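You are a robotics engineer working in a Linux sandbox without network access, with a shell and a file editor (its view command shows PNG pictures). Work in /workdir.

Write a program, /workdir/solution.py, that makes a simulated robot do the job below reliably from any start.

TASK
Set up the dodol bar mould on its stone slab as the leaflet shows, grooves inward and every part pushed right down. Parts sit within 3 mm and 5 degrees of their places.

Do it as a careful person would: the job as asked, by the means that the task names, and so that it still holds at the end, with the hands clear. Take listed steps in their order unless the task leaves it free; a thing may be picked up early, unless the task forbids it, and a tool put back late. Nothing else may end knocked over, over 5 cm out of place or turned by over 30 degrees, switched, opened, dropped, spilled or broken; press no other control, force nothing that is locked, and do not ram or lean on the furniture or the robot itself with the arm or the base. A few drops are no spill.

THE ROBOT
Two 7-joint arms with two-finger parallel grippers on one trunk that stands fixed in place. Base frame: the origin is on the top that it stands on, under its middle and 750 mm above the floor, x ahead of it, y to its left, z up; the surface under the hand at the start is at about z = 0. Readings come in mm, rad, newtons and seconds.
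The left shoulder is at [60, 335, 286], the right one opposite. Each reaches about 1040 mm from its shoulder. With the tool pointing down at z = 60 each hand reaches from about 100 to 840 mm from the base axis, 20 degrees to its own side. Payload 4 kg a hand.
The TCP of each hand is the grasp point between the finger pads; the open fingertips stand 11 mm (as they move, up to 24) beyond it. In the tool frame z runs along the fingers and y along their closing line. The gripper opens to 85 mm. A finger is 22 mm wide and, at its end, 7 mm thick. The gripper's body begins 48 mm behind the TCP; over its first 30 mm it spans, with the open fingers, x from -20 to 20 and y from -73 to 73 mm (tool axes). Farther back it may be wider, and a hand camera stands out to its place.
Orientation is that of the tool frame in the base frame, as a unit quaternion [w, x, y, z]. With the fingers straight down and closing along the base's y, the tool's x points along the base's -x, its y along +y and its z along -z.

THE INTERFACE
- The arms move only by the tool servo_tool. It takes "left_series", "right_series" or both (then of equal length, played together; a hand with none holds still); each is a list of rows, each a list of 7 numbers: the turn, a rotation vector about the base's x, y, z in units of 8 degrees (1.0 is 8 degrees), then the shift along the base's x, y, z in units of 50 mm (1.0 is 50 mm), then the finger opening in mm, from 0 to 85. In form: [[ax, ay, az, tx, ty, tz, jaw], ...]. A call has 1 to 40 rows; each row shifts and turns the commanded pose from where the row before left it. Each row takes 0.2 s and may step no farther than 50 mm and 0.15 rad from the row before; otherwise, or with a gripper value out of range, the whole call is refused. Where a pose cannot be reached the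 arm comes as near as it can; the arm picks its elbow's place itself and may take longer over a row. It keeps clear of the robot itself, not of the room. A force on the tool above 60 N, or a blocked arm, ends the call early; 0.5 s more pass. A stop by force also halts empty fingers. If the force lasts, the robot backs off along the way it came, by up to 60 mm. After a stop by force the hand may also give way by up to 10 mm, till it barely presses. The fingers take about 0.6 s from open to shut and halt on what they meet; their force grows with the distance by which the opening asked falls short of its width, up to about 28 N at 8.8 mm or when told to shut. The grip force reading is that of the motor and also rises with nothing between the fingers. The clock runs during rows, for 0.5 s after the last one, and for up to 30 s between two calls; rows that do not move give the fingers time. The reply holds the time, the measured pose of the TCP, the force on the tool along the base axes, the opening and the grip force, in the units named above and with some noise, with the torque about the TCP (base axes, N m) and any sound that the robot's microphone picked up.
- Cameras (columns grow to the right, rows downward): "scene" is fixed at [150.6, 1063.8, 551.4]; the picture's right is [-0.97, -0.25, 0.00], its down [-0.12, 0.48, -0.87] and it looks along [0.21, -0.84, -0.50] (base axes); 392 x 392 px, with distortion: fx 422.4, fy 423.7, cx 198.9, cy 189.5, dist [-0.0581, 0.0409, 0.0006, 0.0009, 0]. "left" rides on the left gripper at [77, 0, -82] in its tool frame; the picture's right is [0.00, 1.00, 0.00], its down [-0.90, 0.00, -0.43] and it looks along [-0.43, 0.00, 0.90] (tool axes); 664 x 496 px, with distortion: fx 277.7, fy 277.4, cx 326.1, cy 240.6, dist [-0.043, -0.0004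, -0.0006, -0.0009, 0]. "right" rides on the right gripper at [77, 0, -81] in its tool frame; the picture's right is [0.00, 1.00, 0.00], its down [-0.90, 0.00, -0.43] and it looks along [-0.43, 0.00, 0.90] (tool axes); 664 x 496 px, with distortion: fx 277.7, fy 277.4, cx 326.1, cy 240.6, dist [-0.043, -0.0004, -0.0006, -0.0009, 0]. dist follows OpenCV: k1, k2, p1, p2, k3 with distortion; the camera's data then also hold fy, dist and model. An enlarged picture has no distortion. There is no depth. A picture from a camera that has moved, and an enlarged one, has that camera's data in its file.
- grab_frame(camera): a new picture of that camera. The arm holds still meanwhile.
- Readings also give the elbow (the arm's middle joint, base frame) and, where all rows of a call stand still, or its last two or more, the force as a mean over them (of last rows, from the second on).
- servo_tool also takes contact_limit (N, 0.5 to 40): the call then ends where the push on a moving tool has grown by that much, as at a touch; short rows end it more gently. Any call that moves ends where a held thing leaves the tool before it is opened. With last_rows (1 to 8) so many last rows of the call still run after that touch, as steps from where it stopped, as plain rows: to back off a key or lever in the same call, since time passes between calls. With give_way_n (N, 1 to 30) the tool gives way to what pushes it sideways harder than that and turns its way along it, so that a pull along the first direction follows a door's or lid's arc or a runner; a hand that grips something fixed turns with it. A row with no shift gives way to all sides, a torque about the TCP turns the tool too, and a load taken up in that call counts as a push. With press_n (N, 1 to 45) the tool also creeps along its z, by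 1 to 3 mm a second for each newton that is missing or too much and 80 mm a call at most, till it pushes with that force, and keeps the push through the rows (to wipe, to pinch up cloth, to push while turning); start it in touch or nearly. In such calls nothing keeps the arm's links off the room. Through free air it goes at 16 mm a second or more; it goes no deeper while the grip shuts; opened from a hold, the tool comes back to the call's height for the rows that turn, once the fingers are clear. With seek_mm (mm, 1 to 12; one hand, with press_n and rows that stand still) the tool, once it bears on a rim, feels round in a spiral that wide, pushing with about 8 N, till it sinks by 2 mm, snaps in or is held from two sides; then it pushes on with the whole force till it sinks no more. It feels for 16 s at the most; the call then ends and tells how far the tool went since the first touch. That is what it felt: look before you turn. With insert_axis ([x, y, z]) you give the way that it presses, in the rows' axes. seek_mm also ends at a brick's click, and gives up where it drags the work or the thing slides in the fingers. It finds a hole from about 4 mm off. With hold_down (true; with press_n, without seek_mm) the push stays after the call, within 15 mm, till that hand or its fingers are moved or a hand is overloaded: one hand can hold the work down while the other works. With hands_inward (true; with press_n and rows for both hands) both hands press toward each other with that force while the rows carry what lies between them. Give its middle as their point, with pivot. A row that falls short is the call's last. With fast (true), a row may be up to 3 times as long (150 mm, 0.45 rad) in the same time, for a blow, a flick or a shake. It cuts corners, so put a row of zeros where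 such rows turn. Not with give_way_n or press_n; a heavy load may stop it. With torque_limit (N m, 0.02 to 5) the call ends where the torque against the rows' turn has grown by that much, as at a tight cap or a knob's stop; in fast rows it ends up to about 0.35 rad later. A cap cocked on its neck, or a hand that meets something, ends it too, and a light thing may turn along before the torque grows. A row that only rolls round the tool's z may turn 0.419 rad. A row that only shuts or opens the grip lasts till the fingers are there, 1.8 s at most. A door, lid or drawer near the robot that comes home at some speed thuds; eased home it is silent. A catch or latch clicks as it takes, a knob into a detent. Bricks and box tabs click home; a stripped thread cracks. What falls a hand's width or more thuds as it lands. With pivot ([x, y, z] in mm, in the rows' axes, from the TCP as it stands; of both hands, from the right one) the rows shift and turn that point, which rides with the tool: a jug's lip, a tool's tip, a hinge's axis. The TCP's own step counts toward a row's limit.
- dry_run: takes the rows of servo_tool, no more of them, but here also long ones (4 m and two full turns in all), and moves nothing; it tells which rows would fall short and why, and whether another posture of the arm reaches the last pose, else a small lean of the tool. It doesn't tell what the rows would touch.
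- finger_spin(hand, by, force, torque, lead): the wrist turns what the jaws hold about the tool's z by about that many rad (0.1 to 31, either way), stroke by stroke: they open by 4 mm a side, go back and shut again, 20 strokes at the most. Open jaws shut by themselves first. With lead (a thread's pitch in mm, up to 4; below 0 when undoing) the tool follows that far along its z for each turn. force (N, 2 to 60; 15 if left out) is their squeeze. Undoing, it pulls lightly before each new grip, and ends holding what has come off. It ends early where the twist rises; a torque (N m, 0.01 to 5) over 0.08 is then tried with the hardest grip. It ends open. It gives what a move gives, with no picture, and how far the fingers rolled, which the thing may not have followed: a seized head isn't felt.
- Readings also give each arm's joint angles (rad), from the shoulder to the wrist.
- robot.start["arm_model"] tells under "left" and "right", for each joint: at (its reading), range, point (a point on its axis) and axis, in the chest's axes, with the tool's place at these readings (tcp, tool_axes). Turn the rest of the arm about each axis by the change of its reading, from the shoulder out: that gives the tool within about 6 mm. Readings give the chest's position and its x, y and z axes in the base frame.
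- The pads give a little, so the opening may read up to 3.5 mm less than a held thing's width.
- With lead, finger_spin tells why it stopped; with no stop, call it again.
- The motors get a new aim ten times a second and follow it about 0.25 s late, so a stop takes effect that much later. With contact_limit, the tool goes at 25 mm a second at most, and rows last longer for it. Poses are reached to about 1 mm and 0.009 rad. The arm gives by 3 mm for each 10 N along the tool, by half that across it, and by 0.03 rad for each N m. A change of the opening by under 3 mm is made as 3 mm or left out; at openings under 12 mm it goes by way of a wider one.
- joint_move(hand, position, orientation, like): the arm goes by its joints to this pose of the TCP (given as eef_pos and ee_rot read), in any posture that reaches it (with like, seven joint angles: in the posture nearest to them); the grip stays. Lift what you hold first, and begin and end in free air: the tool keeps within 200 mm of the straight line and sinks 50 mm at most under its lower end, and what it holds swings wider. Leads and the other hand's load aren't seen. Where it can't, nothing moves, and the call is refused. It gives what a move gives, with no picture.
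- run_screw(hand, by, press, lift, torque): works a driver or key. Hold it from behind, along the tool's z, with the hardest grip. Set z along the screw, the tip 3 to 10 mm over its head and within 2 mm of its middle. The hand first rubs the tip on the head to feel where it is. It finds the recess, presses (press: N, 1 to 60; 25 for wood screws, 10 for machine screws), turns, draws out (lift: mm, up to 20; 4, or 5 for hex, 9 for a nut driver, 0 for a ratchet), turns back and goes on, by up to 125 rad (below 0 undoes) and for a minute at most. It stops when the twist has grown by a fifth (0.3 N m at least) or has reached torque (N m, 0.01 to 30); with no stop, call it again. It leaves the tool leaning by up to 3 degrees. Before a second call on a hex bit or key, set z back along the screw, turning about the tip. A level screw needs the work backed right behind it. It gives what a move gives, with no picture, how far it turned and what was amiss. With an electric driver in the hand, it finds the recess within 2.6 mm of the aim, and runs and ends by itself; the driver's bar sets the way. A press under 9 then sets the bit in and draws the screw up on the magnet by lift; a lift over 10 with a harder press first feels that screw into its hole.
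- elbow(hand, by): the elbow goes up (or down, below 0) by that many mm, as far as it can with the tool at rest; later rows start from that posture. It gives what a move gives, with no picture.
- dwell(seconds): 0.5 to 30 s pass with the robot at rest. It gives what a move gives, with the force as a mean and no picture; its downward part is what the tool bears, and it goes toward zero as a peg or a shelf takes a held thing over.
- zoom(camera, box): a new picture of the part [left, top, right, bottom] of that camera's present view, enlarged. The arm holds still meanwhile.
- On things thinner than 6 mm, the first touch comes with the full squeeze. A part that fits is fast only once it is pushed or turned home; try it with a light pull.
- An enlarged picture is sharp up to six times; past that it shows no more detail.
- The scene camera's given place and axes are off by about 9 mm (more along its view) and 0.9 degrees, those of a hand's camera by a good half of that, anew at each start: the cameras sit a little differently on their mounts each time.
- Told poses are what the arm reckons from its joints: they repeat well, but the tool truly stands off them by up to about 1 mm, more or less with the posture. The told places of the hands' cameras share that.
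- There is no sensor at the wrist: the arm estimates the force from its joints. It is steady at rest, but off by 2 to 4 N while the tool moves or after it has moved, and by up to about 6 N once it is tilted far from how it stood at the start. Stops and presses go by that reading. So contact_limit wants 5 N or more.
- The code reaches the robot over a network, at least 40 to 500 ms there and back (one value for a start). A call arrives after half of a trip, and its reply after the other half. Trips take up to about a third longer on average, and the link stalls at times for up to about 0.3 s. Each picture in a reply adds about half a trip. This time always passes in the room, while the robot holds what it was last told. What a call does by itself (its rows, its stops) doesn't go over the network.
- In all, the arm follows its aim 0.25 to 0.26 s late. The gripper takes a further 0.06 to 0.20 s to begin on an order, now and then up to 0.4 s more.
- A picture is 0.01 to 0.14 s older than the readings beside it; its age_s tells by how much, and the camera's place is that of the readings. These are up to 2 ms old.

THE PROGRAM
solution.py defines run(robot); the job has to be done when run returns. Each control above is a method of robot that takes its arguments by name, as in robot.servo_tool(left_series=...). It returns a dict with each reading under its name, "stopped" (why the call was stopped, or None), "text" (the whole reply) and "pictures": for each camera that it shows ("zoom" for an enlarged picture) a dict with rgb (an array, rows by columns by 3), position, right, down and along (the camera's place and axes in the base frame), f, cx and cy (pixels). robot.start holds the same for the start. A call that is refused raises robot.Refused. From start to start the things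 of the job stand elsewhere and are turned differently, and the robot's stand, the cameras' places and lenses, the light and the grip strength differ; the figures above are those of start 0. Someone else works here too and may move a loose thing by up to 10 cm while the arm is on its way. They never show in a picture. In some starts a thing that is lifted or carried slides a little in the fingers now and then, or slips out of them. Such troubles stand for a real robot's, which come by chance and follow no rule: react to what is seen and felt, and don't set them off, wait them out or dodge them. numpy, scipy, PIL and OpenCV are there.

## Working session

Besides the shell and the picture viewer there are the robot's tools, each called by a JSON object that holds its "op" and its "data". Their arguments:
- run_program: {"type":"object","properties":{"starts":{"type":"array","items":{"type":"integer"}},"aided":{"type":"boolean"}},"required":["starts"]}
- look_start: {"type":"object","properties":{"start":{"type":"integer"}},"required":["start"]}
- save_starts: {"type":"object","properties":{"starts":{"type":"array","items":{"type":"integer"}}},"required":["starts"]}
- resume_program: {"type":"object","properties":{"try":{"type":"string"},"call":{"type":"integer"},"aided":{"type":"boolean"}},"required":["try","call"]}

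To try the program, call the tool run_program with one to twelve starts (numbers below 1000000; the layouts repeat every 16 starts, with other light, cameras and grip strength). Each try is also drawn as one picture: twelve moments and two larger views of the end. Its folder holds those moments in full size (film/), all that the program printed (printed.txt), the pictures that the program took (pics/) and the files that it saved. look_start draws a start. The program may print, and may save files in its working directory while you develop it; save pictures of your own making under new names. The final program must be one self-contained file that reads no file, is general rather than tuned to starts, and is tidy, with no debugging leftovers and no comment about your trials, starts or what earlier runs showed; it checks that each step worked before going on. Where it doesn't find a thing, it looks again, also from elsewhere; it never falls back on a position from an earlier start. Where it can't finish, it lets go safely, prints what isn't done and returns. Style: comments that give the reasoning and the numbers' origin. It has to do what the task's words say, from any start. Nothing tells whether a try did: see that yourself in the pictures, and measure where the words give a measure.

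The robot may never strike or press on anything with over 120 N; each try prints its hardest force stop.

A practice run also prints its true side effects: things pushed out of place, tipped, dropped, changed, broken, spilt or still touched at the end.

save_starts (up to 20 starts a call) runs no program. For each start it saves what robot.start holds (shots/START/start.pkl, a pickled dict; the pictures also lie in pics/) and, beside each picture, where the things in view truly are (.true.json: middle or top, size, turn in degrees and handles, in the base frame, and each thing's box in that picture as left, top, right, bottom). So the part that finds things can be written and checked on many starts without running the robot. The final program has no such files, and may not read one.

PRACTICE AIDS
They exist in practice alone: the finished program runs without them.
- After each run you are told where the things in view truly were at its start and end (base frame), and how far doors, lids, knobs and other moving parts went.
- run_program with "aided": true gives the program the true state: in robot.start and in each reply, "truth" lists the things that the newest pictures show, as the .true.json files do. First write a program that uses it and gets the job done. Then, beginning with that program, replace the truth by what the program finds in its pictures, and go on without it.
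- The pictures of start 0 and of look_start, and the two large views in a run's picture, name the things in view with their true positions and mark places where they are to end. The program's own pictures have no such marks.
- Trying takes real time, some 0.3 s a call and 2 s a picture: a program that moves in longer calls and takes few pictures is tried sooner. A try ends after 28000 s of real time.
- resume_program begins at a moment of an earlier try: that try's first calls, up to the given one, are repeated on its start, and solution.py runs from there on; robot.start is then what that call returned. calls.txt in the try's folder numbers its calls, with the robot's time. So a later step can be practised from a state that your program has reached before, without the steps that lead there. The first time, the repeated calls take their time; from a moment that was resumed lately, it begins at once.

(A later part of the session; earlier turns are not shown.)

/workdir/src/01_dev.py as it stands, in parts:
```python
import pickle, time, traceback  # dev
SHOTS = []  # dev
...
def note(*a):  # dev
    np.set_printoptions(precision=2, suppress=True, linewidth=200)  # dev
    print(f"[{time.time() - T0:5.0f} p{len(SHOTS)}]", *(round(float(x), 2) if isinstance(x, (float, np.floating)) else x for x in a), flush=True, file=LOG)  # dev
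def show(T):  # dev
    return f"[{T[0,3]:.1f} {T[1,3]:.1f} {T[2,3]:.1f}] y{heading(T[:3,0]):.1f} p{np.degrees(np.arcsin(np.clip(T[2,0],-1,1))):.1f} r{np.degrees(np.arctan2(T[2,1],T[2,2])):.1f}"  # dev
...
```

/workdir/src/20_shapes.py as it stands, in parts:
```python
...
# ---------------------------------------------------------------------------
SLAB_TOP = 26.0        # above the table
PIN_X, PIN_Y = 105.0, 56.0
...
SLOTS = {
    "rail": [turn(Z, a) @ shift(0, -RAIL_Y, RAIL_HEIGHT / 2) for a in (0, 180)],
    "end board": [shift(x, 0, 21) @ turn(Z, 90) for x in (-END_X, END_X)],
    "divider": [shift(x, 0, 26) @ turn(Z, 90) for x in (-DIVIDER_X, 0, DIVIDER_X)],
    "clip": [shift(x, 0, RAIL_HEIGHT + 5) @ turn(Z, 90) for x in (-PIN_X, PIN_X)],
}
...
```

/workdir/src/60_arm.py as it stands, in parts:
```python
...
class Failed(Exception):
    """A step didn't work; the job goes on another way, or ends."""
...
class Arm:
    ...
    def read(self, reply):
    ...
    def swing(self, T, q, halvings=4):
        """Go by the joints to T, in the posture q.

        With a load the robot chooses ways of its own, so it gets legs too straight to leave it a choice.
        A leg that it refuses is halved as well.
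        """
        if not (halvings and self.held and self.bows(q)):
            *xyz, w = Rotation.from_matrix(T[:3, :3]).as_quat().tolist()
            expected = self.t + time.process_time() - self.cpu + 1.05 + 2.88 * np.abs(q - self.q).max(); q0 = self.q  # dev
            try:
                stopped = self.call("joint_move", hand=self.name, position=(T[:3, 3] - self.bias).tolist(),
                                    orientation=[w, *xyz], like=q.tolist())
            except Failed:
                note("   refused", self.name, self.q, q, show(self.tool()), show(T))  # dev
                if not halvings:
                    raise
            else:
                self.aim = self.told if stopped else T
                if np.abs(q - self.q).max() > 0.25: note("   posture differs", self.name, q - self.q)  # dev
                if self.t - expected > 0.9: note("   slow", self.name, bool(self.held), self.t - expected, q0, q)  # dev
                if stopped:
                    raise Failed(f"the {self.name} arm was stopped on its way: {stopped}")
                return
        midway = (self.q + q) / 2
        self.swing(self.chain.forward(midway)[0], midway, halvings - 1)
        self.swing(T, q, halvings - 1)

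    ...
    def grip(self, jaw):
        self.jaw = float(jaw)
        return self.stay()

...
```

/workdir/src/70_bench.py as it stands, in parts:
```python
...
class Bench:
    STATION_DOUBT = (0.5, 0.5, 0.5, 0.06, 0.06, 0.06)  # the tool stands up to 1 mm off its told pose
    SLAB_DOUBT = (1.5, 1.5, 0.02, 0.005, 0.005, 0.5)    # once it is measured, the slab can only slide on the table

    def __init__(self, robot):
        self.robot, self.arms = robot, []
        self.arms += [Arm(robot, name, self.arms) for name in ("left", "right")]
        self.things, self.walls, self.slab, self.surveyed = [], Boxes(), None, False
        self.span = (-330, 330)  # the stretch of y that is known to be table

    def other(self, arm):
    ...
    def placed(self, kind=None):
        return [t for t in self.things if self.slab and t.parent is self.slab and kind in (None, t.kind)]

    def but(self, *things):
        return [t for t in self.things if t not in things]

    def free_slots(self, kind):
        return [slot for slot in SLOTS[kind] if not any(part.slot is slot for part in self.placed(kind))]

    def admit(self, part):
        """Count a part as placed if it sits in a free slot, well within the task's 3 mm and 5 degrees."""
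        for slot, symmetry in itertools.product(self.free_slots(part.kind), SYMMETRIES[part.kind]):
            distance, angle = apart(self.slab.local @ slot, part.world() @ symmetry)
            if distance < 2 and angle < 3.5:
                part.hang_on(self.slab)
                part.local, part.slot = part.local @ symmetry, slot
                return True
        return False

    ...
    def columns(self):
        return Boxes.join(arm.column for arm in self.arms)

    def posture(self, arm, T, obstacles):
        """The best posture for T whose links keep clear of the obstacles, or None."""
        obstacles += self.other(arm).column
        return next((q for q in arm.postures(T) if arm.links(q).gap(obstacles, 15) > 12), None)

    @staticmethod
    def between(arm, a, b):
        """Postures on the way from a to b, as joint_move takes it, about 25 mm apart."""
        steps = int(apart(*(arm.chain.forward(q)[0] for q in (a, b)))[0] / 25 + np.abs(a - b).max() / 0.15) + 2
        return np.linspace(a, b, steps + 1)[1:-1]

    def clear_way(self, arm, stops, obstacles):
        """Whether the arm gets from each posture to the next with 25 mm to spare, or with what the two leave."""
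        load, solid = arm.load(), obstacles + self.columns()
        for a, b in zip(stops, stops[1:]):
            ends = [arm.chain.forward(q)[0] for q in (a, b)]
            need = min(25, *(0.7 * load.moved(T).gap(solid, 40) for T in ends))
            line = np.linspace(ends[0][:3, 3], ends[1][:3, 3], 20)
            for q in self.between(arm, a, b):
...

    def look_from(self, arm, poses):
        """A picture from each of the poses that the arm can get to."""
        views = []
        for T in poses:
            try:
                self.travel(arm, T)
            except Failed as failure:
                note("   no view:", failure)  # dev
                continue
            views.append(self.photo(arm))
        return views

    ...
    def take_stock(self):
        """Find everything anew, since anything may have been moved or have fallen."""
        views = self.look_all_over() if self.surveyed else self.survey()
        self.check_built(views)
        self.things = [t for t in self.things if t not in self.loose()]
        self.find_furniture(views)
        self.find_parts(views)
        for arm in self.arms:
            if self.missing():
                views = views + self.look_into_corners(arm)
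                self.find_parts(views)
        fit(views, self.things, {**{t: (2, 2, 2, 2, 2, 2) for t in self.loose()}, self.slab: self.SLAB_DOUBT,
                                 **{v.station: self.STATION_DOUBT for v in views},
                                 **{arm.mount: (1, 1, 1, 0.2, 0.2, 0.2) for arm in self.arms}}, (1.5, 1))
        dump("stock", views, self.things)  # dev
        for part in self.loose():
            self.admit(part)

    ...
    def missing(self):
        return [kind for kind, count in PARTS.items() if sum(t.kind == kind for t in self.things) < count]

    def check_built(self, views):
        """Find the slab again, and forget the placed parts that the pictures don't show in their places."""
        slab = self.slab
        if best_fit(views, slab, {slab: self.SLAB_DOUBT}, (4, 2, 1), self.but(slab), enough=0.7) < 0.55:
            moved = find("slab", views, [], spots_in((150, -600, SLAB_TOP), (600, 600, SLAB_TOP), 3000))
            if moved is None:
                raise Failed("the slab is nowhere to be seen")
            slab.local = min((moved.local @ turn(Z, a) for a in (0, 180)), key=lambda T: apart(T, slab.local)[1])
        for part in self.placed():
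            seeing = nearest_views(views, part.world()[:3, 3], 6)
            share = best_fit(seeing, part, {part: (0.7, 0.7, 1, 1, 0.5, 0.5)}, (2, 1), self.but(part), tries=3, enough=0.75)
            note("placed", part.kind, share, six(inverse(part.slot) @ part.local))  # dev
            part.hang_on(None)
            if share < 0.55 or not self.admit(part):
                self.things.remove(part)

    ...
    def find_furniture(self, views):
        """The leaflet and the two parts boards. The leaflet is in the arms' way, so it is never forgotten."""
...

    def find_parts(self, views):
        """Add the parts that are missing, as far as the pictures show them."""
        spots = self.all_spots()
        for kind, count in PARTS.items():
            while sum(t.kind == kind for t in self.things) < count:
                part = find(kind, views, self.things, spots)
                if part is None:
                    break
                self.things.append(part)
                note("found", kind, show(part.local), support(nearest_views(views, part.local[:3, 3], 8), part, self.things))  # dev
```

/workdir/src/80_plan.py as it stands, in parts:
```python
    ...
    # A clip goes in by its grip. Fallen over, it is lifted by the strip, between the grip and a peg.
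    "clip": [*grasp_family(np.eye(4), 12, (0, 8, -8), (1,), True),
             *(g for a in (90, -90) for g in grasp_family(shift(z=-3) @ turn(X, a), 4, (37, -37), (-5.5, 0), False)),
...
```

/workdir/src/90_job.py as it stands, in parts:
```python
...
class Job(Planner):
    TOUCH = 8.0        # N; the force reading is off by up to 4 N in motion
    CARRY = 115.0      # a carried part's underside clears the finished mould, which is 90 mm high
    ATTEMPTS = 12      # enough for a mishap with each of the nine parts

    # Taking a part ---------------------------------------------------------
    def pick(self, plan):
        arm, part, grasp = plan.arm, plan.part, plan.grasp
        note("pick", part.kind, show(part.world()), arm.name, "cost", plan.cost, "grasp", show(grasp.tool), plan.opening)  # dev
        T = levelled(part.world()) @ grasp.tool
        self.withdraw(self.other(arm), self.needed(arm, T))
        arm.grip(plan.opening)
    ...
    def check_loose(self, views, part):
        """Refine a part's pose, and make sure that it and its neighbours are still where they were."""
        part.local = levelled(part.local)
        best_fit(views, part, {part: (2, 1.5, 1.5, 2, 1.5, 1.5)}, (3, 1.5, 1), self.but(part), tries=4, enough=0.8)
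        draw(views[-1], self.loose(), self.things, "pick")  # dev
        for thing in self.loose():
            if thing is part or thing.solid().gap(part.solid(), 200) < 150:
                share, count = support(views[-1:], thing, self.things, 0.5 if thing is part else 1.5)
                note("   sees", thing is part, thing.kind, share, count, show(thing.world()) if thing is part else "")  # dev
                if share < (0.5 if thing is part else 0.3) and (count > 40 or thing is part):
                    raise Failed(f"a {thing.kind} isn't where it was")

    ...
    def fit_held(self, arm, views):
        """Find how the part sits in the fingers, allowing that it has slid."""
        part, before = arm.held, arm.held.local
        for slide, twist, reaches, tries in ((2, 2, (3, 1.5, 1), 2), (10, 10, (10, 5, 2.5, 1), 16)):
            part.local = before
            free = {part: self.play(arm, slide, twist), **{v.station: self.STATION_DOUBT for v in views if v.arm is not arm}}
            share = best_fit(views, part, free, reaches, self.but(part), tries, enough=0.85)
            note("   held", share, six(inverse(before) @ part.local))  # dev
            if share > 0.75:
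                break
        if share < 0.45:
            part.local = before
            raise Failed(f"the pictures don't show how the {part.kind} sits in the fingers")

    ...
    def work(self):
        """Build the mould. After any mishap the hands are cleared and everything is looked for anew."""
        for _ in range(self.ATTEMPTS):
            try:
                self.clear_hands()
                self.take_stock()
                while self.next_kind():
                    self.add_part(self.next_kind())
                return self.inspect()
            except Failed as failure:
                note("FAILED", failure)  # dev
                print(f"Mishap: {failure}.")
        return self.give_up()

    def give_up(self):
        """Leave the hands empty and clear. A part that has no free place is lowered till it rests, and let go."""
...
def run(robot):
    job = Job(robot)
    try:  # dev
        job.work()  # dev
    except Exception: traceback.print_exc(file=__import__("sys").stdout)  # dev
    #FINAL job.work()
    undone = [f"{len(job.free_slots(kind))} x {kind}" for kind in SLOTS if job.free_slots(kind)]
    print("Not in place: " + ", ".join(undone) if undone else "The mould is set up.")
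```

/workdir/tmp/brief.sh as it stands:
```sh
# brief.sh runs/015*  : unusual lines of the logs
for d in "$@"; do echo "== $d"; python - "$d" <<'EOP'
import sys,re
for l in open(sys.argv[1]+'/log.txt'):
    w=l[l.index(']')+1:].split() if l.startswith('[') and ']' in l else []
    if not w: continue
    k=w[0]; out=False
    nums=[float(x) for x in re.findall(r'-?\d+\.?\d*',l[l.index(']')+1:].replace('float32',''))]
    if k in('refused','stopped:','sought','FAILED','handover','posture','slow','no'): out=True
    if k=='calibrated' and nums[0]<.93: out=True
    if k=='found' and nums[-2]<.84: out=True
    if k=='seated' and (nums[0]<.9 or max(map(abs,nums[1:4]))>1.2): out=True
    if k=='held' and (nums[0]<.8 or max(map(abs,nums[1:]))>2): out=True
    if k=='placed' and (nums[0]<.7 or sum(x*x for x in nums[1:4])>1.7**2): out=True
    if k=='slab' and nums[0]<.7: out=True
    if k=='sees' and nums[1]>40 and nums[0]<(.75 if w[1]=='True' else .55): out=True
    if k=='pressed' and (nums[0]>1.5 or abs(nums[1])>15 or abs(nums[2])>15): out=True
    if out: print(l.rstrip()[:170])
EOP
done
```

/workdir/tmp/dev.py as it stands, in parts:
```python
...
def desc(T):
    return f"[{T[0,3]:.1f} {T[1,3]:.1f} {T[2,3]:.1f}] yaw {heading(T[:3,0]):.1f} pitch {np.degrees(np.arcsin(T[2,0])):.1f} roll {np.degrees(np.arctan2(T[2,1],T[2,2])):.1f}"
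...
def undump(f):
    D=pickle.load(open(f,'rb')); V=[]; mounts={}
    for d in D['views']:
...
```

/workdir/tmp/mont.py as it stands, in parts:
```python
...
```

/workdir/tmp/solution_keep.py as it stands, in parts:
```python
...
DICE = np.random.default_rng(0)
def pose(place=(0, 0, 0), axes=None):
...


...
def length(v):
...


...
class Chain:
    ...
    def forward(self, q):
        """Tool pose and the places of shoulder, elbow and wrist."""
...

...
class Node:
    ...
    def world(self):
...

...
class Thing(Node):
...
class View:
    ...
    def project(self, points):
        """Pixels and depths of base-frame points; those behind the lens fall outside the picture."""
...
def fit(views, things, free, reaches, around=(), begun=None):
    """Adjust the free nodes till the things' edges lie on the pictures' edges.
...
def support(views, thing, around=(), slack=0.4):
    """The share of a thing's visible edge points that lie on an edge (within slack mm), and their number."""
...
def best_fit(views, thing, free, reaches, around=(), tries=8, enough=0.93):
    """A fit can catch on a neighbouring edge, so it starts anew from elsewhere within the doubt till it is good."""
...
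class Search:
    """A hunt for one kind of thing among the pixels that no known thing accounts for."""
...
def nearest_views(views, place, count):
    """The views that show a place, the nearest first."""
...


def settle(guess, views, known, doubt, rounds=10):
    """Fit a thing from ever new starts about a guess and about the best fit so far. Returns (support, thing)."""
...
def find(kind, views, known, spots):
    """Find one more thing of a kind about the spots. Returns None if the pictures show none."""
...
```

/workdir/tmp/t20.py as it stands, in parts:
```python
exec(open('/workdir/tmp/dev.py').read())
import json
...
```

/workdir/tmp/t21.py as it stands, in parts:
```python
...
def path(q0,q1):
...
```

View /workdir/runs/015_start30/film.png

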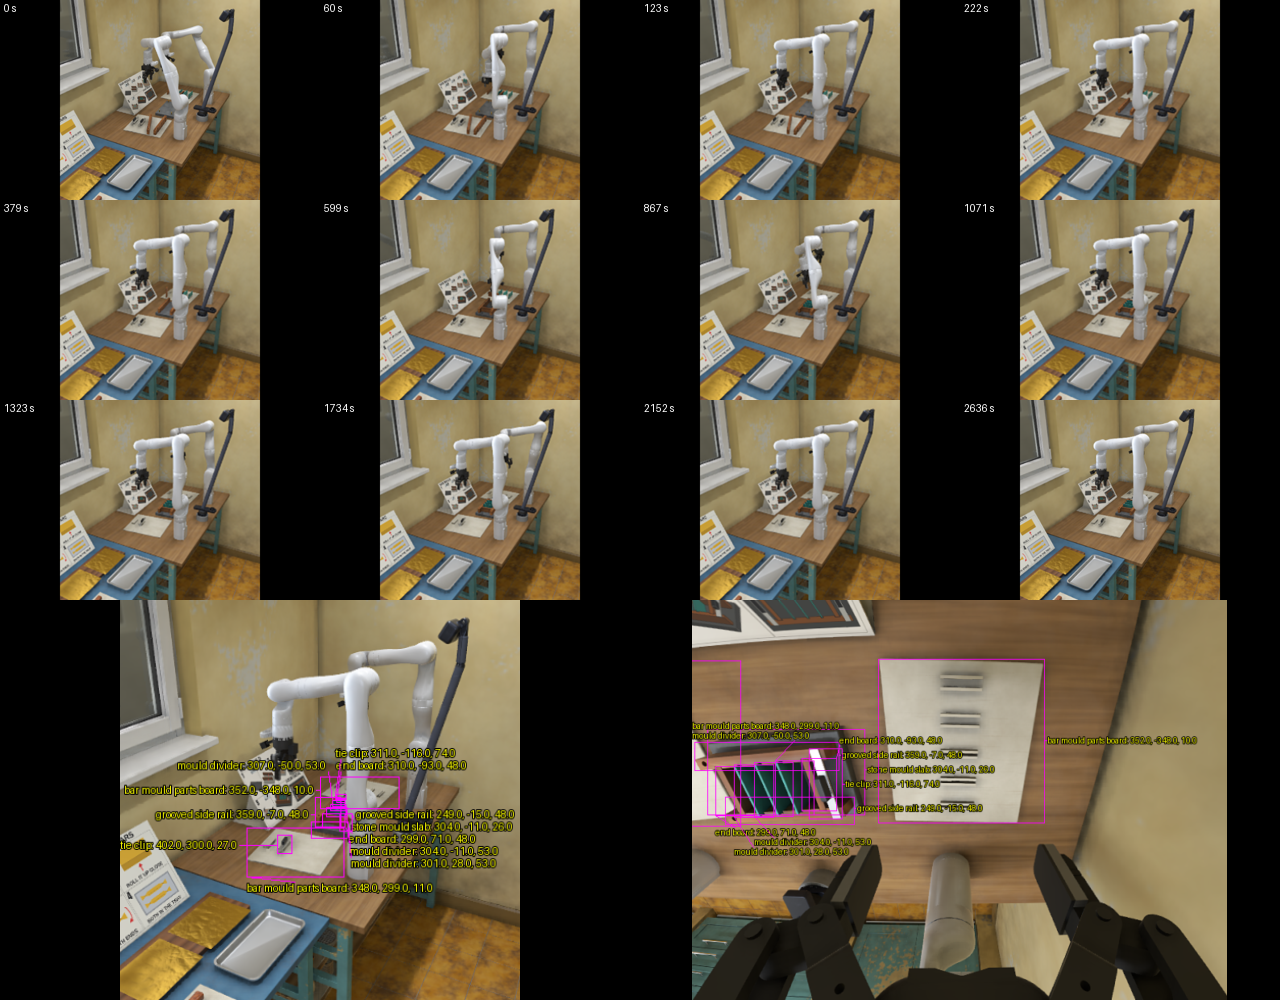

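```bash
cd /workdir; python - <<'EOF'
def sub(f,a,b,n=1):
    s=open(f).read(); assert s.count(a)>=1,(f,a); s=s.replace(a,b) if n==0 else s.replace(a,b,n); open(f,'w').write(s)
sub('src/20_shapes.py','SLAB_TOP = 26.0 ','SLAB_TOP = 27.0 ')
sub('src/80_plan.py','12, (0, 8, -8), (1,), True)','12, (0, 8, -8), (3,), True)')
f='src/70_bench.py'
sub(f,'''if it sits in a free slot, well within the task's 3 mm and 5 degrees."""''','''if it sits in a free slot: the task's 3 mm and 5 degrees, less a margin."""''')
sub(f,'if distance < 2 and angle < 3.5:','if distance < 2.5 and angle < 4:')
sub(f,'''        for part in self.placed():
            seeing = nearest_views(views, part.world()[:3, 3], 6)
            share = best_fit(seeing, part, {part: (0.7, 0.7, 1, 1, 0.5, 0.5)}, (2, 1), self.but(part), tries=3, enough=0.75)
''','''        fit(views, [slab, *self.placed()], {slab: self.SLAB_DOUBT, **self.stations(views)}, (2, 1.5, 1), self.things)
        for part in self.placed():
            part.local, seeing = part.slot, nearest_views(views, part.world()[:3, 3], 6)
            share = best_fit(seeing, part, {part: (0.7, 0.7, 1, 1, 0.5, 0.5)}, (2, 1), self.but(part), tries=3, enough=0.75)
''')
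sub(f,'''    STATION_DOUBT = (0.5, 0.5, 0.5, 0.06, 0.06, 0.06)  # the tool stands up to 1 mm off its told pose
    SLAB_DOUBT = (1.5, 1.5, 0.02, 0.005, 0.005, 0.5)    # once''','''    SLAB_DOUBT = (1.5, 1.5, 0.02, 0.005, 0.005, 0.5)  # once''')
sub(f,'''    def look_from(self, arm, poses):''','''    @staticmethod
    def stations(views):
        """The doubts of the places that the pictures were taken from: the tool stands up to 1 mm off its told pose."""
        return {view.station: (0.5, 0.5, 0.5, 0.06, 0.06, 0.06) for view in views}

    def look_from(self, arm, poses):''')
sub(f,'''self.slab: self.SLAB_DOUBT,
                                 **{v.station: self.STATION_DOUBT for v in views},
''','''self.slab: self.SLAB_DOUBT,
                                 **self.stations(views),
''')
sub(f,'''        self.find_furniture(views)
        self.find_parts(views)
''','''        self.find_furniture(views)
        self.search_slots(views)
        self.find_parts(views)
''')
sub(f,'''    def find_parts(self, views):''','''    def search_slots(self, views):
        """A part that sits in or just above its place is mostly hidden, so each free place is tested, from the top."""
        for kind in reversed(SLOTS):
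            for slot in self.free_slots(kind):
                guess = Thing(kind, self.slab.local @ slot)
                seeing = nearest_views(views, guess.local[:3, 3], 6)
                share, part = settle(guess, seeing, self.things, (1, 1, 5, 1, 2, 1), rounds=2)
                if share > 0.5: note("slot", kind, share, show(part.local))  # dev
                if share > 0.75 and kind in self.missing():
                    self.things.append(part)

    def find_parts(self, views):''')
f='src/90_job.py'
sub(f,'**{v.station: self.STATION_DOUBT for v in views if v.arm is not arm}','**self.stations(v for v in views if v.arm is not arm)')
sub(f,'**{v.station: self.STATION_DOUBT for v in views}','**self.stations(views)',0)
sub(f,'{v.station: self.STATION_DOUBT for v in views}','self.stations(views)',0)
sub(f,'''        best_fit(views, part, {part: (2, 1.5, 1.5, 2, 1.5, 1.5)}, (3, 1.5, 1), self.but(part), tries=4, enough=0.8)
''','''        upright = np.abs(part.local[2, :3]) > 0.7  # pictures from above tell its height worse than the survey did
        doubt = np.r_[np.where(upright, 0.15, 2), np.where(upright, 1.5, (1, 0.5, 0.5))]
        best_fit(views, part, {part: doubt}, (3, 1.5, 1), self.but(part), tries=4, enough=0.8)
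''')
sub(f,"    ATTEMPTS = 12      # enough for a mishap with each of the nine parts","    PATIENCE = 7       # mishaps in a row, with no part gained, after which the job is given up")
sub(f,'''        for _ in range(self.ATTEMPTS):
            try:''','''        most = mishaps = 0
        while mishaps < self.PATIENCE:
            try:''')
sub(f,'''                print(f"Mishap: {failure}.")
''','''                print(f"Mishap: {failure}.")
                mishaps = 1 if len(self.placed()) > most else mishaps + 1
                most = max(most, len(self.placed()))
''')
sub(f,'''    try:  # dev
        job.work()''','''    if os.path.exists("/workdir/tmp/hook.py"): exec(open("/workdir/tmp/hook.py").read(), {**globals(), "job": job})  # dev
    try:  # dev
        job.work()''')
sub('src/01_dev.py','import pickle,','import os, pickle,')
sub('src/60_arm.py','if self.t - expected > 0.9:','if self.t - expected > 1.5:')
EOF
grep -n STATION_DOUBT src/*.py; sed -i "s/if k in('refused',/if k in('slot','drop','refused',/" tmp/brief.sh
cat > tmp/hook.py <<'EOF'
# practice only: let go of some parts in mid-carry, to exercise the recovery
rng=np.random.default_rng(int(abs(job.arms[0].q).sum()*1e4))
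plain=Arm.swing; budget={'rail':1,'end board':1,'divider':2,'clip':1}
def swing(self,T,q,halvings=4):
    if self.held and halvings==4 and budget[self.held.kind] and rng.random()<.6:
        budget[self.held.kind]-=1
        m=self.q+(q-self.q)*rng.uniform(.15,.95)
        plain(self,self.chain.forward(m)[0],m,3)
        note('drop',self.held.kind,show(self.held.world()))
        j=self.jaw; self.grip(self.width+14); self.grip(0)
        raise Failed('test drop')
    return plain(self,T,q,halvings)
Arm.swing=swing
EOF
./build.sh
```

```text
1959 solution.py
```

{"op": "run_program", "data": {"starts": [22,23,24]}}

```text
start 22: the program ran to its end; ended at 2205 s after 751 calls; force stops 0; side effects: none; picture: runs/016_start22/film.png
truly, at the start (base frame, mm): stone mould slab middle [358.0, -240.0, 26.0], turned -173.0 degrees; grooved side rail middle [143.0, 87.0, 26.0], turned -128.0 degrees; grooved side rail middle [329.0, 106.0, 29.0], turned 87.0 degrees; end board middle [384.0, -623.0, 29.0], turned 150.0 degrees; end board middle [468.0, -530.0, 29.0], turned -94.0 degrees; mould divider middle [238.0, -515.0, 34.0], turned -94.0 degrees; mould divider middle [293.0, -518.0, 34.0], turned -94.0 degrees; mould divider middle [348.0, -522.0, 34.0], turned -94.0 degrees; tie clip middle [390.0, 157.0, 27.0], turned -78.0 degrees; tie clip middle [493.0, 192.0, 21.0], turned 119.0 degrees; bar mould leaflet middle [635.0, -224.0, 133.0], turned -89.0 degrees; bar mould parts board middle [348.0, -522.0, 10.0], turned -94.0 degrees; bar mould parts board middle [337.0, 146.0, 11.0], turned -78.0 degrees
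truly, at the end (base frame, mm): stone mould slab middle [358.0, -240.0, 26.0], turned -173.0 degrees; grooved side rail middle [352.0, -185.0, 48.0], turned 7.0 degrees; grooved side rail middle [365.0, -294.0, 48.0], turned -173.0 degrees; end board middle [277.0, -250.0, 48.0], turned 97.0 degrees; end board middle [440.0, -230.0, 48.0], turned 97.0 degrees; mould divider middle [320.0, -245.0, 53.0], turned -83.0 degrees; mould divider middle [359.0, -240.0, 53.0], turned 97.0 degrees; mould divider middle [398.0, -235.0, 53.0], turned 97.0 degrees; tie clip middle [255.0, -253.0, 74.0], turned -83.0 degrees; tie clip middle [463.0, -227.0, 74.0], turned -83.0 degrees; bar mould parts board middle [348.0, -522.0, 10.0], turned -94.0 degrees; bar mould parts board middle [337.0, 146.0, 11.0], turned -78.0 degrees
Mishap: test drop.
Mishap: test drop.
Mishap: a divider isn't where it was.
Mishap: test drop.
Mishap: test drop.
Mishap: there is no clip that a hand can take.
Mishap: there is no clip that a hand can take.
Mishap: there is no clip that a hand can take.
The mould is set up.

start 23: the program ran to its end; ended at 2733 s after 895 calls; force stops 1, the hardest at 60 N; side effects: none; picture: runs/016_start23/film.png
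truly, at the start (base frame, mm): stone mould slab middle [378.0, -105.0, 26.0], turned -92.0 degrees; grooved side rail middle [155.0, 140.0, 27.0], turned -119.0 degrees; grooved side rail middle [300.0, 229.0, 29.0], turned -88.0 degrees; end board middle [415.0, -530.0, 29.0], turned -95.0 degrees; end board middle [454.0, -377.0, 29.0], turned -103.0 degrees; mould divider middle [236.0, -449.0, 34.0], turned -89.0 degrees; mould divider middle [291.0, -448.0, 34.0], turned -89.0 degrees; mould divider middle [346.0, -447.0, 34.0], turned -89.0 degrees; tie clip middle [444.0, 170.0, 21.0], turned 20.0 degrees; tie clip middle [476.0, 254.0, 25.0], turned 160.0 degrees; bar mould parts board middle [346.0, -447.0, 10.0], turned -89.0 degrees; bar mould leaflet middle [639.0, -154.0, 133.0], turned -91.0 degrees; bar mould parts board middle [330.0, 230.0, 11.0], turned -88.0 degrees
truly, at the end (base frame, mm): stone mould slab middle [378.0, -105.0, 26.0], turned -92.0 degrees; grooved side rail middle [324.0, -104.0, 48.0], turned 88.0 degrees; grooved side rail middle [434.0, -108.0, 48.0], turned -92.0 degrees; end board middle [382.0, -23.0, 48.0], turned 178.0 degrees; end board middle [376.0, -187.0, 48.0], turned 178.0 degrees; mould divider middle [380.0, -66.0, 53.0], turned -2.0 degrees; mould divider middle [378.0, -145.0, 53.0], turned -2.0 degrees; mould divider middle [428.0, -431.0, 18.0], turned -88.0 degrees; tie clip middle [444.0, 170.0, 21.0], turned 20.0 degrees; tie clip middle [476.0, 254.0, 25.0], turned 160.0 degrees; bar mould parts board middle [346.0, -447.0, 10.0], turned -89.0 degrees; bar mould parts board middle [330.0, 230.0, 11.0], turned -88.0 degrees
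Mishap: test drop.
Mishap: test drop.
Mishap: test drop.
Mishap: test drop.
Mishap: the fingers shut to 0.0 mm on a divider of 52 mm.
Mishap: the fingers shut to 0.0 mm on a divider of 52 mm.
Mishap: a divider isn't where it was.
Mishap: the fingers shut to 0.0 mm on a divider of 52 mm.
Mishap: the fingers shut to 0.0 mm on a divider of 52 mm.
Mishap: the fingers shut to 0.0 mm on a divider of 52 mm.
Mishap: there is no divider that a hand can take.
Mishap: there is no divider that a hand can take.
Mishap: there is no divider that a hand can take.
Mishap: there is no divider that a hand can take.
Mishap: there is no divider that a hand can take.
Mishap: there is no divider that a hand can take.
Mishap: there is no divider that a hand can take.
Not in place: 1 x divider, 2 x clip

start 24: the program ran to its end; ended at 1432 s after 609 calls; force stops 0; side effects: none; picture: runs/016_start24/film.png
truly, at the start (base frame, mm): stone mould slab middle [300.0, -66.0, 26.0], turned 9.0 degrees; grooved side rail middle [201.0, 243.0, 29.0], turned 80.0 degrees; grooved side rail middle [290.0, 270.0, 29.0], turned -92.0 degrees; end board middle [388.0, -336.0, 29.0], turned 74.0 degrees; end board middle [330.0, -279.0, 29.0], turned -112.0 degrees; mould divider middle [239.0, -399.0, 34.0], turned -93.0 degrees; mould divider middle [294.0, -401.0, 34.0], turned -93.0 degrees; mould divider middle [349.0, -404.0, 34.0], turned -93.0 degrees; tie clip middle [361.0, 282.0, 27.0], turned -98.0 degrees; tie clip middle [448.0, 268.0, 26.0], turned -19.0 degrees; bar mould leaflet middle [626.0, -12.0, 133.0], turned -88.0 degrees; bar mould parts board middle [307.0, 290.0, 11.0], turned -98.0 degrees; bar mould parts board middle [349.0, -404.0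, 10.0], turned -93.0 degrees
truly, at the end (base frame, mm): 
Mishap: the rail slipped out of the fingers.
Mishap: test drop.
Mishap: the rail slipped out of the fingers.
Mishap: test drop.
Mishap: the right arm was stopped on its way: stopped (right hand): the held thing left the tool; the commanded pose is now the measured one.
Mishap: test drop.
The mould is set up.
```

```bash
cd /workdir; bash tmp/brief.sh runs/016* | cut -c1-150 | head -120
```

```text
== runs/016_start22
[   26 p8]    no view: the left arm has no clear way to [ 370. -240.  241.]
[   82 p19] drop rail [355.4 34.9 137.9] y-112.6 p-0.1 r0.1
[   83 p19] FAILED test drop
[  201 p45] handover [330.0 11.5 188.8] y180.0 p-0.4 r-135.0 [-40.0 0.0 17.8] y180.0 p-0.0 r180.0
[  220 p47]    held 0.94 [ 0.51 -1.23 -0.39 -0.19  0.38 -2.98]
[  276 p59] drop end board [422.2 -556.3 133.5] y-155.9 p0.1 r-0.2
[  278 p59] FAILED test drop
[  296 p65]    no view: the left arm has no clear way to [ 369. -239.  240.]
[  360 p78]    held 0.97 [ 0.59 -0.29  2.15  0.08  0.01  0.01]
[  397 p84]    sees False divider 0.21 51
[  397 p84] FAILED a divider isn't where it was
[  505 p102] handover [332.4 -17.5 184.9] y10.7 p10.2 r-135.9 [-30.2 0.0 22.0] y180.0 p-15.0 r180.0
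[  651 p130] drop divider [316.1 -395.0 135.3] y0.8 p0.3 r-0.0
[  653 p130] FAILED test drop
[  668 p136]    no view: the left arm has no clear way to [ 369. -240.  240.]
[  787 p157] drop clip [519.9 127.1 137.2] y114.8 p3.2 r-0.1
[  788 p157] FAILED test drop
[  806 p163]    no view: the left arm has no clear way to [ 368. -240.  240.]
[  881 p179]    no view: the right arm has no clear way to [ 400. -339.  330.]
[  923 p185] handover [331.5 19.1 187.7] y180.0 p-0.4 r-135.0 [-0.0 0.0 27.0] y180.0 p-0.0 r180.0
[  930 p187]    held 0.83 [ 0.42 -2.87  0.1   0.1  -0.04  3.63]
[  964 p195]    seated 0.96 [-0.32 -1.36  0.93  0.69 -0.04  0.08]
[  968 p195] FAILED there is no clip that a hand can take
[  984 p201]    no view: the left arm has no clear way to [ 369. -239.  240.]
[ 1065 p217]    no view: the right arm has no clear way to [ 400. -340.  330.]
[ 1095 p221] FAILED there is no clip that a hand can take
[ 1197 p244]    no view: the right arm has no clear way to [ 400. -339.  330.]
[ 1228 p248] FAILED there is no clip that a hand can take
== runs/016_start23
[  130 p28] drop rail [168.8 95.1 134.5] y35.8 p-5.3 r8.0
[  131 p28] FAILED test drop
[  251 p54] drop end board [466.8 -293.6 133.9] y142.6 p-0.1 r-0.1
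[  253 p54] FAILED test drop
[  362 p80] handover [372.4 -14.7 180.7] y169.3 p9.5 r137.8 [30.2 0.0 22.0] y180.0 p15.0 r180.0
[  418 p92] drop divider [375.2 -349.9 143.0] y-58.2 p0.4 r0.1
[  419 p92] FAILED test drop
[  506 p110] drop divider [377.4 -400.7 140.4] y-75.2 p0.3 r-0.0
[  507 p110] FAILED test drop
[  624 p136]    stopped: right servo_tool stopped in row 1 (right hand): the force on the tool passed its limit at 60 N (the readings are from after t
[  624 p136] FAILED the fingers shut to 0.0 mm on a divider of 52 mm
[  689 p152] found divider [401.3 -335.0 10.5] y-59.6 p-0.3 r91.0 (np.float32(0.77272725), 396)
[  713 p154]    stopped: right servo_tool stopped in row 1 (right hand): the held thing left the tool; the commanded pose is now the measured one
[  713 p154] FAILED the fingers shut to 0.0 mm on a divider of 52 mm
[  780 p170] found divider [403.7 -335.5 10.5] y-59.0 p-0.3 r90.8 (np.float32(0.8103448), 406)
[  796 p172]    sees True divider 0.22 116 [424.9 -399.8 19.7] y-91.4 p0.5 r89.9
[  796 p172] FAILED a divider isn't where it was
[  873 p190]    stopped: right servo_tool stopped in row 1 (right hand): the held thing left the tool; the commanded pose is now the measured one
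[  873 p190] FAILED the fingers shut to 0.0 mm on a divider of 52 mm
[  946 p208]    stopped: right servo_tool stopped in row 1 (right hand): the held thing left the tool; the commanded pose is now the measured one
[  946 p208] FAILED the fingers shut to 0.0 mm on a divider of 52 mm
[ 1024 p226] FAILED the fingers shut to 0.0 mm on a divider of 52 mm
[ 1095 p242] found clip [444.5 169.9 21.1] y19.8 p-3.6 r1.8 (np.float32(0.8381264), 381)
[ 1112 p244] handover [338.7 -18.3 185.1] y10.7 p10.2 r-135.9 [-30.2 0.0 25.9] y180.0 p-15.0 r180.0
[ 1162 p254] FAILED there is no divider that a hand can take
[ 1235 p270] FAILED there is no divider that a hand can take
[ 1309 p286] FAILED there is no divider that a hand can take
[ 1376 p302] FAILED there is no divider that a hand can take
[ 1434 p318] FAILED there is no divider that a hand can take
[ 1498 p334] FAILED there is no divider that a hand can take
[ 1564 p350] FAILED there is no divider that a hand can take
== runs/016_start24
[   74 p20]    stopped: left servo_tool stopped in row 6 (left hand): the held thing left the tool; the commanded pose is now the measured one
[   74 p20] FAILED the rail slipped out of the fingers
[  145 p38] drop rail [346.3 -33.0 122.1] y25.5 p-0.0 r0.4
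[  146 p38] FAILED test drop
[  223 p56]    stopped: left servo_tool stopped in row 5 (left hand): the held thing left the tool; the commanded pose is now the measured one
[  223 p56] FAILED the rail slipped out of the fingers
[  353 p92] drop end board [384.9 -85.7 127.8] y72.0 p-0.2 r-0.1
[  354 p92] FAILED test drop
[  434 p114]    held 0.63 [ 0.39  0.13 -0.58 -0.    0.13 -0.17]
[  435 p114]    held 0.97 [ 0.32 -0.23  2.72 -0.27  1.82  0.34]
[  480 p126]    seated 0.88 [-0.54  0.05  0.35  0.27 -0.05 -0.45]
[  500 p130]    held 0.95 [ 0.3  -0.09 -2.98  0.04  0.19 -0.03]
[  524 p138]    stopped: right joint_move stopped (right hand): the held thing left the tool; the commanded pose is now the measured one
[  524 p138] FAILED the right arm was stopped on its way: stopped (right hand): the held thing left the tool; the commanded pose is now the measured o
[  594 p156] drop divider [263.8 -373.7 141.5] y-61.4 p1.7 r1.0
[  595 p156] FAILED test drop
[  664 p174] handover [338.7 -18.3 185.1] y10.7 p10.2 r-135.9 [-30.2 0.0 25.9] y180.0 p-15.0 r180.0
[  737 p186] handover [360.7 -21.8 188.3] y170.0 p10.1 r133.9 [30.2 0.0 25.9] y180.0 p15.0 r180.0
[  794 p192]    held 0.99 [ 0.61 -0.33 -3.58  0.26  3.35 -0.06]
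[  837 p200]    held 0.96 [-0.86 -0.23 -4.95 -0.    1.54  0.04]
```

```bash
cd /workdir; cat > tmp/span.sh <<'EOF'
# span.sh run t0 t1
python - "$@" <<'EOP'
import sys,re
for l in open(sys.argv[1]+'/log.txt'):
    m=re.match(r'\[\s*(\d+) ',l)
    if m and int(sys.argv[2])<=int(m[1])<=int(sys.argv[3]) and 'sees False' not in l and 'placed' not in l and 'furniture' not in l: print(l.rstrip().replace('np.float32','')[:175])
EOP
EOF
bash tmp/span.sh runs/016_start23 610 625; bash tmp/span.sh runs/016_start23 689 714 | grep -v "found clip"; bash tmp/span.sh runs/016_start23 850 1030 | grep -v "found clip";  bash tmp/span.sh runs/016_start23 1090 1112 | grep -v "found clip"; bash tmp/span.sh runs/016_start23 1160 1310 | grep -v "found clip"; python - <<'EOF'
import cv2,numpy as np
d='/workdir/runs/016_start23/'
ims=[cv2.imread(d+n) for n in ('v136_pick.jpg','v154_pick.jpg','v190_pick.jpg','v226_pick.jpg')]
cv2.imwrite('/workdir/tmp/m.jpg',np.vstack([np.hstack(ims[:2]),np.hstack(ims[2:])]))
EOF
```

```text
[  612 p134]    seated 1.0 [ 0.49  0.75 -0.16 -0.38  0.09 -0.28]
[  614 p134] pick divider [393.0 -399.6 20.4] y-93.4 p5.8 r90.9 right cost 0.0 grasp [0.0 18.8 0.0] y-0.0 p0.0 r90.0 68
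[  620 p135]    sees True divider 0.9 86 [392.9 -398.4 20.3] y-93.2 p5.9 r90.1
[  622 p136]    sees True divider 0.94 110 [392.9 -398.1 20.3] y-93.2 p6.2 r89.9
[  624 p136]    stopped: right servo_tool stopped in row 1 (right hand): the force on the tool passed its limit at 60 N (the readings are from after the stop); the commanded p
[  624 p136]    gripped 0.0 [ 1.1 -0.4  0.6]
[  624 p136] FAILED the fingers shut to 0.0 mm on a divider of 52 mm
[  689 p152] found divider [401.3 -335.0 10.5] y-59.6 p-0.3 r91.0 ((0.77272725), 396)
[  690 p152] found divider [404.2 -400.4 20.6] y87.3 p-5.1 r89.1 ((0.9623615), 362)
[  697 p152] pick divider [404.2 -400.2 20.4] y87.3 p-5.6 r89.3 right cost 0.0 grasp [-0.0 18.8 -0.0] y-180.0 p-0.0 r-90.0 68
[  708 p153]    sees True divider 0.89 83 [404.0 -398.8 20.3] y87.4 p-5.7 r90.0
[  711 p154]    sees True divider 0.96 112 [404.0 -398.4 20.4] y87.4 p-5.9 r90.1
[  713 p154]    stopped: right servo_tool stopped in row 1 (right hand): the held thing left the tool; the commanded pose is now the measured one
[  713 p154]    gripped 0.0 [0.2 0.5 1.5]
[  713 p154] FAILED the fingers shut to 0.0 mm on a divider of 52 mm
[  853 p188] found divider [403.7 -335.5 10.6] y121.0 p0.1 r89.0 ((0.9512195), 410)
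[  853 p188] found divider [427.3 -431.7 18.8] y92.0 p-0.8 r107.2 ((0.93804693), 330)
[  861 p188] pick divider [403.7 -335.4 10.5] y121.0 p0.0 r89.3 right cost 1.4 grasp [0.0 21.1 0.0] y-0.0 p-0.0 r90.0 68
[  869 p189]    sees True divider 0.99 85 [404.0 -335.6 10.6] y121.0 p-0.0 r89.9
[  871 p190]    sees True divider 1.0 110 [404.0 -335.8 10.7] y120.9 p-0.3 r90.1
[  873 p190]    stopped: right servo_tool stopped in row 1 (right hand): the held thing left the tool; the commanded pose is now the measured one
[  873 p190]    gripped 0.0 [0.2 0.2 0.8]
[  873 p190] FAILED the fingers shut to 0.0 mm on a divider of 52 mm
[  927 p206] found divider [403.8 -335.5 10.7] y-59.0 p-0.1 r90.9 ((0.94785476), 407)
[  927 p206] found divider [427.4 -431.6 18.6] y92.1 p-0.8 r106.9 ((0.9216884), 329)
[  934 p206] pick divider [403.8 -335.3 10.5] y-59.1 p-0.1 r90.8 right cost 0.9 grasp [-0.0 18.8 0.0] y-180.0 p-0.0 r-90.0 68
[  942 p207]    sees True divider 1.0 84 [404.1 -335.8 10.6] y-59.0 p0.2 r90.2
[  944 p208]    sees True divider 1.0 112 [404.1 -335.8 10.7] y-59.0 p0.5 r90.0
[  946 p208]    stopped: right servo_tool stopped in row 1 (right hand): the held thing left the tool; the commanded pose is now the measured one
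[  946 p208]    gripped 0.0 [0.7 1.1 1.4]
[  946 p208] FAILED the fingers shut to 0.0 mm on a divider of 52 mm
[ 1001 p224] found divider [413.1 -330.2 10.7] y-58.8 p0.2 r90.6 ((0.98045325), 417)
[ 1002 p224] found divider [427.5 -431.7 18.5] y-88.0 p0.8 r73.5 ((0.9453837), 332)
[ 1012 p224] pick divider [413.1 -330.1 10.6] y-58.9 p-0.1 r90.5 right cost 1.4 grasp [-0.0 21.1 0.0] y-180.0 p-0.0 r-90.0 68
[ 1020 p225]    sees True divider 1.0 84 [413.5 -330.5 10.6] y-58.9 p0.2 r90.0
[ 1022 p226]    sees True divider 1.0 112 [413.4 -330.3 10.8] y-58.9 p0.5 r89.7
[ 1024 p226]    gripped 0.0 [ 0.2 -1.7  9.5]
[ 1024 p226] FAILED the fingers shut to 0.0 mm on a divider of 52 mm
[ 1097 p242] pick divider [413.0 -330.3 10.7] y-58.9 p-0.1 r90.5 right cost 0.91 grasp [-0.0 18.8 0.0] y-180.0 p-0.0 r-90.0 68
[ 1107 p243]    sees True divider 1.0 85 [413.1 -330.8 10.7] y-58.9 p0.0 r90.0
[ 1108 p244]    sees True divider 1.0 112 [413.2 -330.7 10.8] y-58.8 p0.5 r90.3
[ 1110 p244]    gripped 52.1 [ 1.4 -0.7  0.1]
[ 1112 p244] handover [338.7 -18.3 185.1] y10.7 p10.2 r-135.9 [-30.2 0.0 25.9] y180.0 p-15.0 r180.0
[ 1162 p254] FAILED there is no divider that a hand can take
[ 1218 p270] found divider [427.8 -433.0 18.2] y-88.4 p0.4 r72.4 ((0.9235474), 327)
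[ 1235 p270] FAILED there is no divider that a hand can take
[ 1289 p286] found divider [428.0 -433.1 18.6] y-88.3 p1.0 r73.3 ((0.92705166), 329)
[ 1309 p286] FAILED there is no divider that a hand can take
```

View /workdir/tmp/m.jpg

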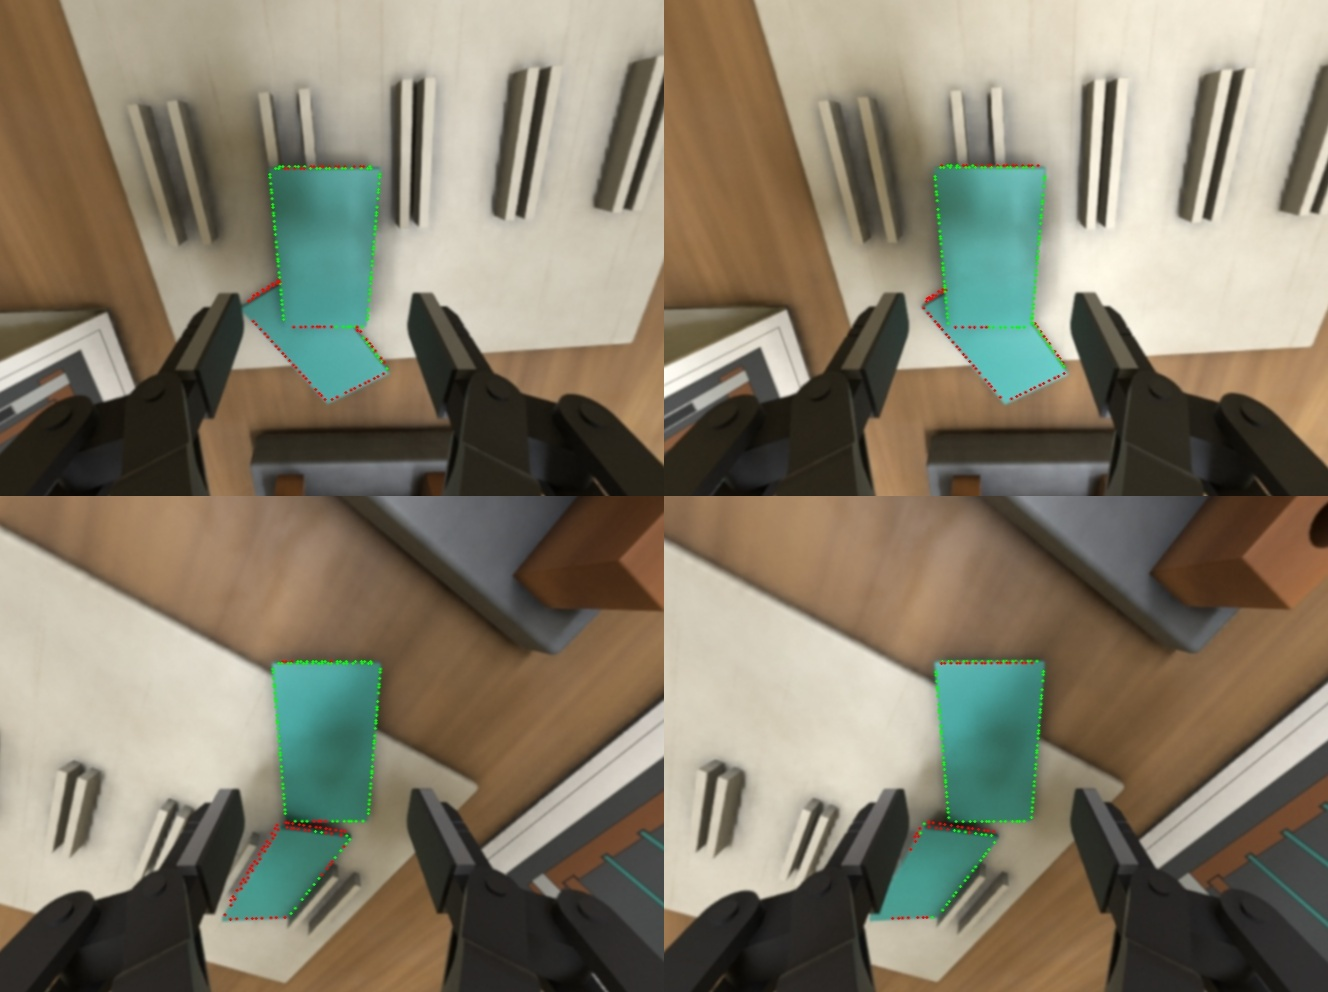

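```bash
cd /workdir; grep -E "found clip|pick clip|FAILED" runs/016_start22/log.txt | cut -c1-120 | sed 's/np.float32//'; ls runs/016_start22/*.pkl; cat > tmp/t22.py <<'EOF'
exec(open('/workdir/tmp/dev.py').read())
V,T=undump(sys.argv[1]); kind=sys.argv[2]; y=T[0].local[1,3]
T=[t for t in T if not(t.kind==kind and length(t.local[:2,3]-T[0].local[:2,3])>140)]
spots=DICE.uniform((0,y-570,0),(700,y+650,90),(150000,3))
for i in range(int(sys.argv[3])):
    t0=time.time(); t=find(kind,V,T,spots); print(t and desc(t.local), t and support(nearest_views(V,t.local[:3,3],8),t,T),'%.1f'%(time.time()-t0))
if len(sys.argv)>4:
    p=np.array(eval(sys.argv[4])); S=Search(kind,V,T); ims=[]
    for v in nearest_views(V,p,6):
        c=v.project(p[None].astype(float))[0][0].astype(int); i=V.index(v)
        cut=lambda im:cv2.resize(cv2.getRectSubPix(im,(200,150),tuple(map(float,c))),None,fx=1.5,fy=1.5)
        ims.append(np.hstack([cut(v.rgb[:,:,::-1].copy()),cut(cv2.cvtColor((S.maps[i]+128).astype(np.uint8) if 0 else (S.maps[i].astype(int)+128).astype(np.uint8),cv2.COLOR_GRAY2BGR))]))
    cv2.imwrite('/workdir/tmp/m.jpg',np.vstack([np.hstack(ims[i:i+2]) for i in range(0,len(ims)-1,2)]))
EOF
DEBUG=1 OMP_NUM_THREADS=1 python tmp/t22.py $(ls runs/016_start22/d22*.pkl | head -1) clip 1 "(390,157,30)" | cut -c1-170
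```

```text
[   68 p17] found clip [389.7 157.7 25.9] y-78.3 p0.3 r0.1 ((0.8989483), 434)
[   68 p17] found clip [492.1 192.3 20.7] y-61.6 p-3.4 r-0.3 ((0.9303531), 389)
[   83 p19] FAILED test drop
[  147 p35] found clip [492.0 192.6 20.9] y-61.6 p-3.9 r0.1 ((0.9524929), 332)
[  149 p35] found clip [388.3 157.5 25.6] y-75.1 p-0.1 r-0.6 ((0.85608304), 388)
[  278 p59] FAILED test drop
[  332 p74] found clip [493.3 193.0 19.1] y-62.4 p-3.2 r0.8 ((0.9083301), 313)
[  333 p74] found clip [388.3 157.7 25.5] y-75.2 p0.1 r-1.0 ((0.87229717), 387)
[  397 p84] FAILED a divider isn't where it was
[  462 p100] found clip [388.3 157.7 25.5] y-75.2 p0.2 r-0.8 ((0.8497652), 387)
[  463 p100] found clip [492.8 192.6 19.6] y-62.0 p-3.1 r0.1 ((0.9436077), 330)
[  653 p130] FAILED test drop
[  711 p145] found clip [492.5 192.6 20.4] y-61.7 p-3.6 r-0.3 ((0.93195283), 331)
[  723 p145] found clip [388.5 157.5 25.5] y104.7 p0.3 r0.6 ((0.8495305), 387)
[  775 p155] pick clip [492.6 192.7 20.2] y-61.6 p-3.7 r-0.2 left cost -0.09 grasp [-0.0 0.0 27.0] y180.0 p-0.0 r180.0 2
[  788 p157] FAILED test drop
[  840 p172] found clip [507.8 119.4 12.1] y114.1 p5.8 r-86.4 ((0.926649), 365)
[  911 p183] pick clip [508.0 119.3 11.7] y113.8 p5.6 r-86.1 left cost 4.48 grasp [37.0 -23.9 -3.0] y0.0 p-0.0 r-90.0 13
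[  968 p195] FAILED there is no clip that a hand can take
[ 1095 p221] FAILED there is no clip that a hand can take
[ 1228 p248] FAILED there is no clip that a hand can take
[ 1323 p270] found clip [388.3 157.5 24.9] y-75.1 p-0.2 r-0.8 ((0.9440258), 364)
[ 1325 p270] pick clip [388.4 157.8 25.3] y-75.2 p0.0 r-0.6 left cost -0.05 grasp [-0.0 0.0 27.0] y180.0 p-0.0 r180.0 28
runs/016_start22/d017_stock.pkl
runs/016_start22/d035_stock.pkl
runs/016_start22/d074_stock.pkl
runs/016_start22/d100_stock.pkl
runs/016_start22/d145_stock.pkl
runs/016_start22/d183_stock.pkl
runs/016_start22/d221_stock.pkl
runs/016_start22/d248_stock.pkl
runs/016_start22/d270_stock.pkl
   guess clip [420.8 -219.9 54.5] yaw -84.2 pitch -7.0 roll 66.7 0.68 None
   guess clip [291.0 -243.5 36.8] yaw -86.7 pitch -7.0 roll 78.9 0.68 None
   guess clip [407.5 -226.7 48.9] yaw -73.0 pitch 10.1 roll -45.8 0.68 None
   guess clip [372.7 -250.5 26.8] yaw 108.8 pitch 1.0 roll -17.7 0.68 None
   guess clip [408.2 -219.8 60.2] yaw 100.0 pitch -1.7 roll 132.5 0.68 None
   guess clip [378.5 -232.0 61.2] yaw -86.5 pitch -1.7 roll 139.6 0.68 None
   guess clip [327.9 -249.2 25.4] yaw 98.9 pitch -1.5 roll 2.6 0.68 None
   guess clip [419.9 -219.0 64.1] yaw -85.2 pitch -3.7 roll 119.3 0.68 None
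   guess clip [418.8 -218.7 67.4] yaw -83.5 pitch 6.7 roll 129.8 0.68 None
   guess clip [407.6 -227.1 60.8] yaw 91.8 pitch -15.3 roll 124.5 0.68 None
None None 13.6
```

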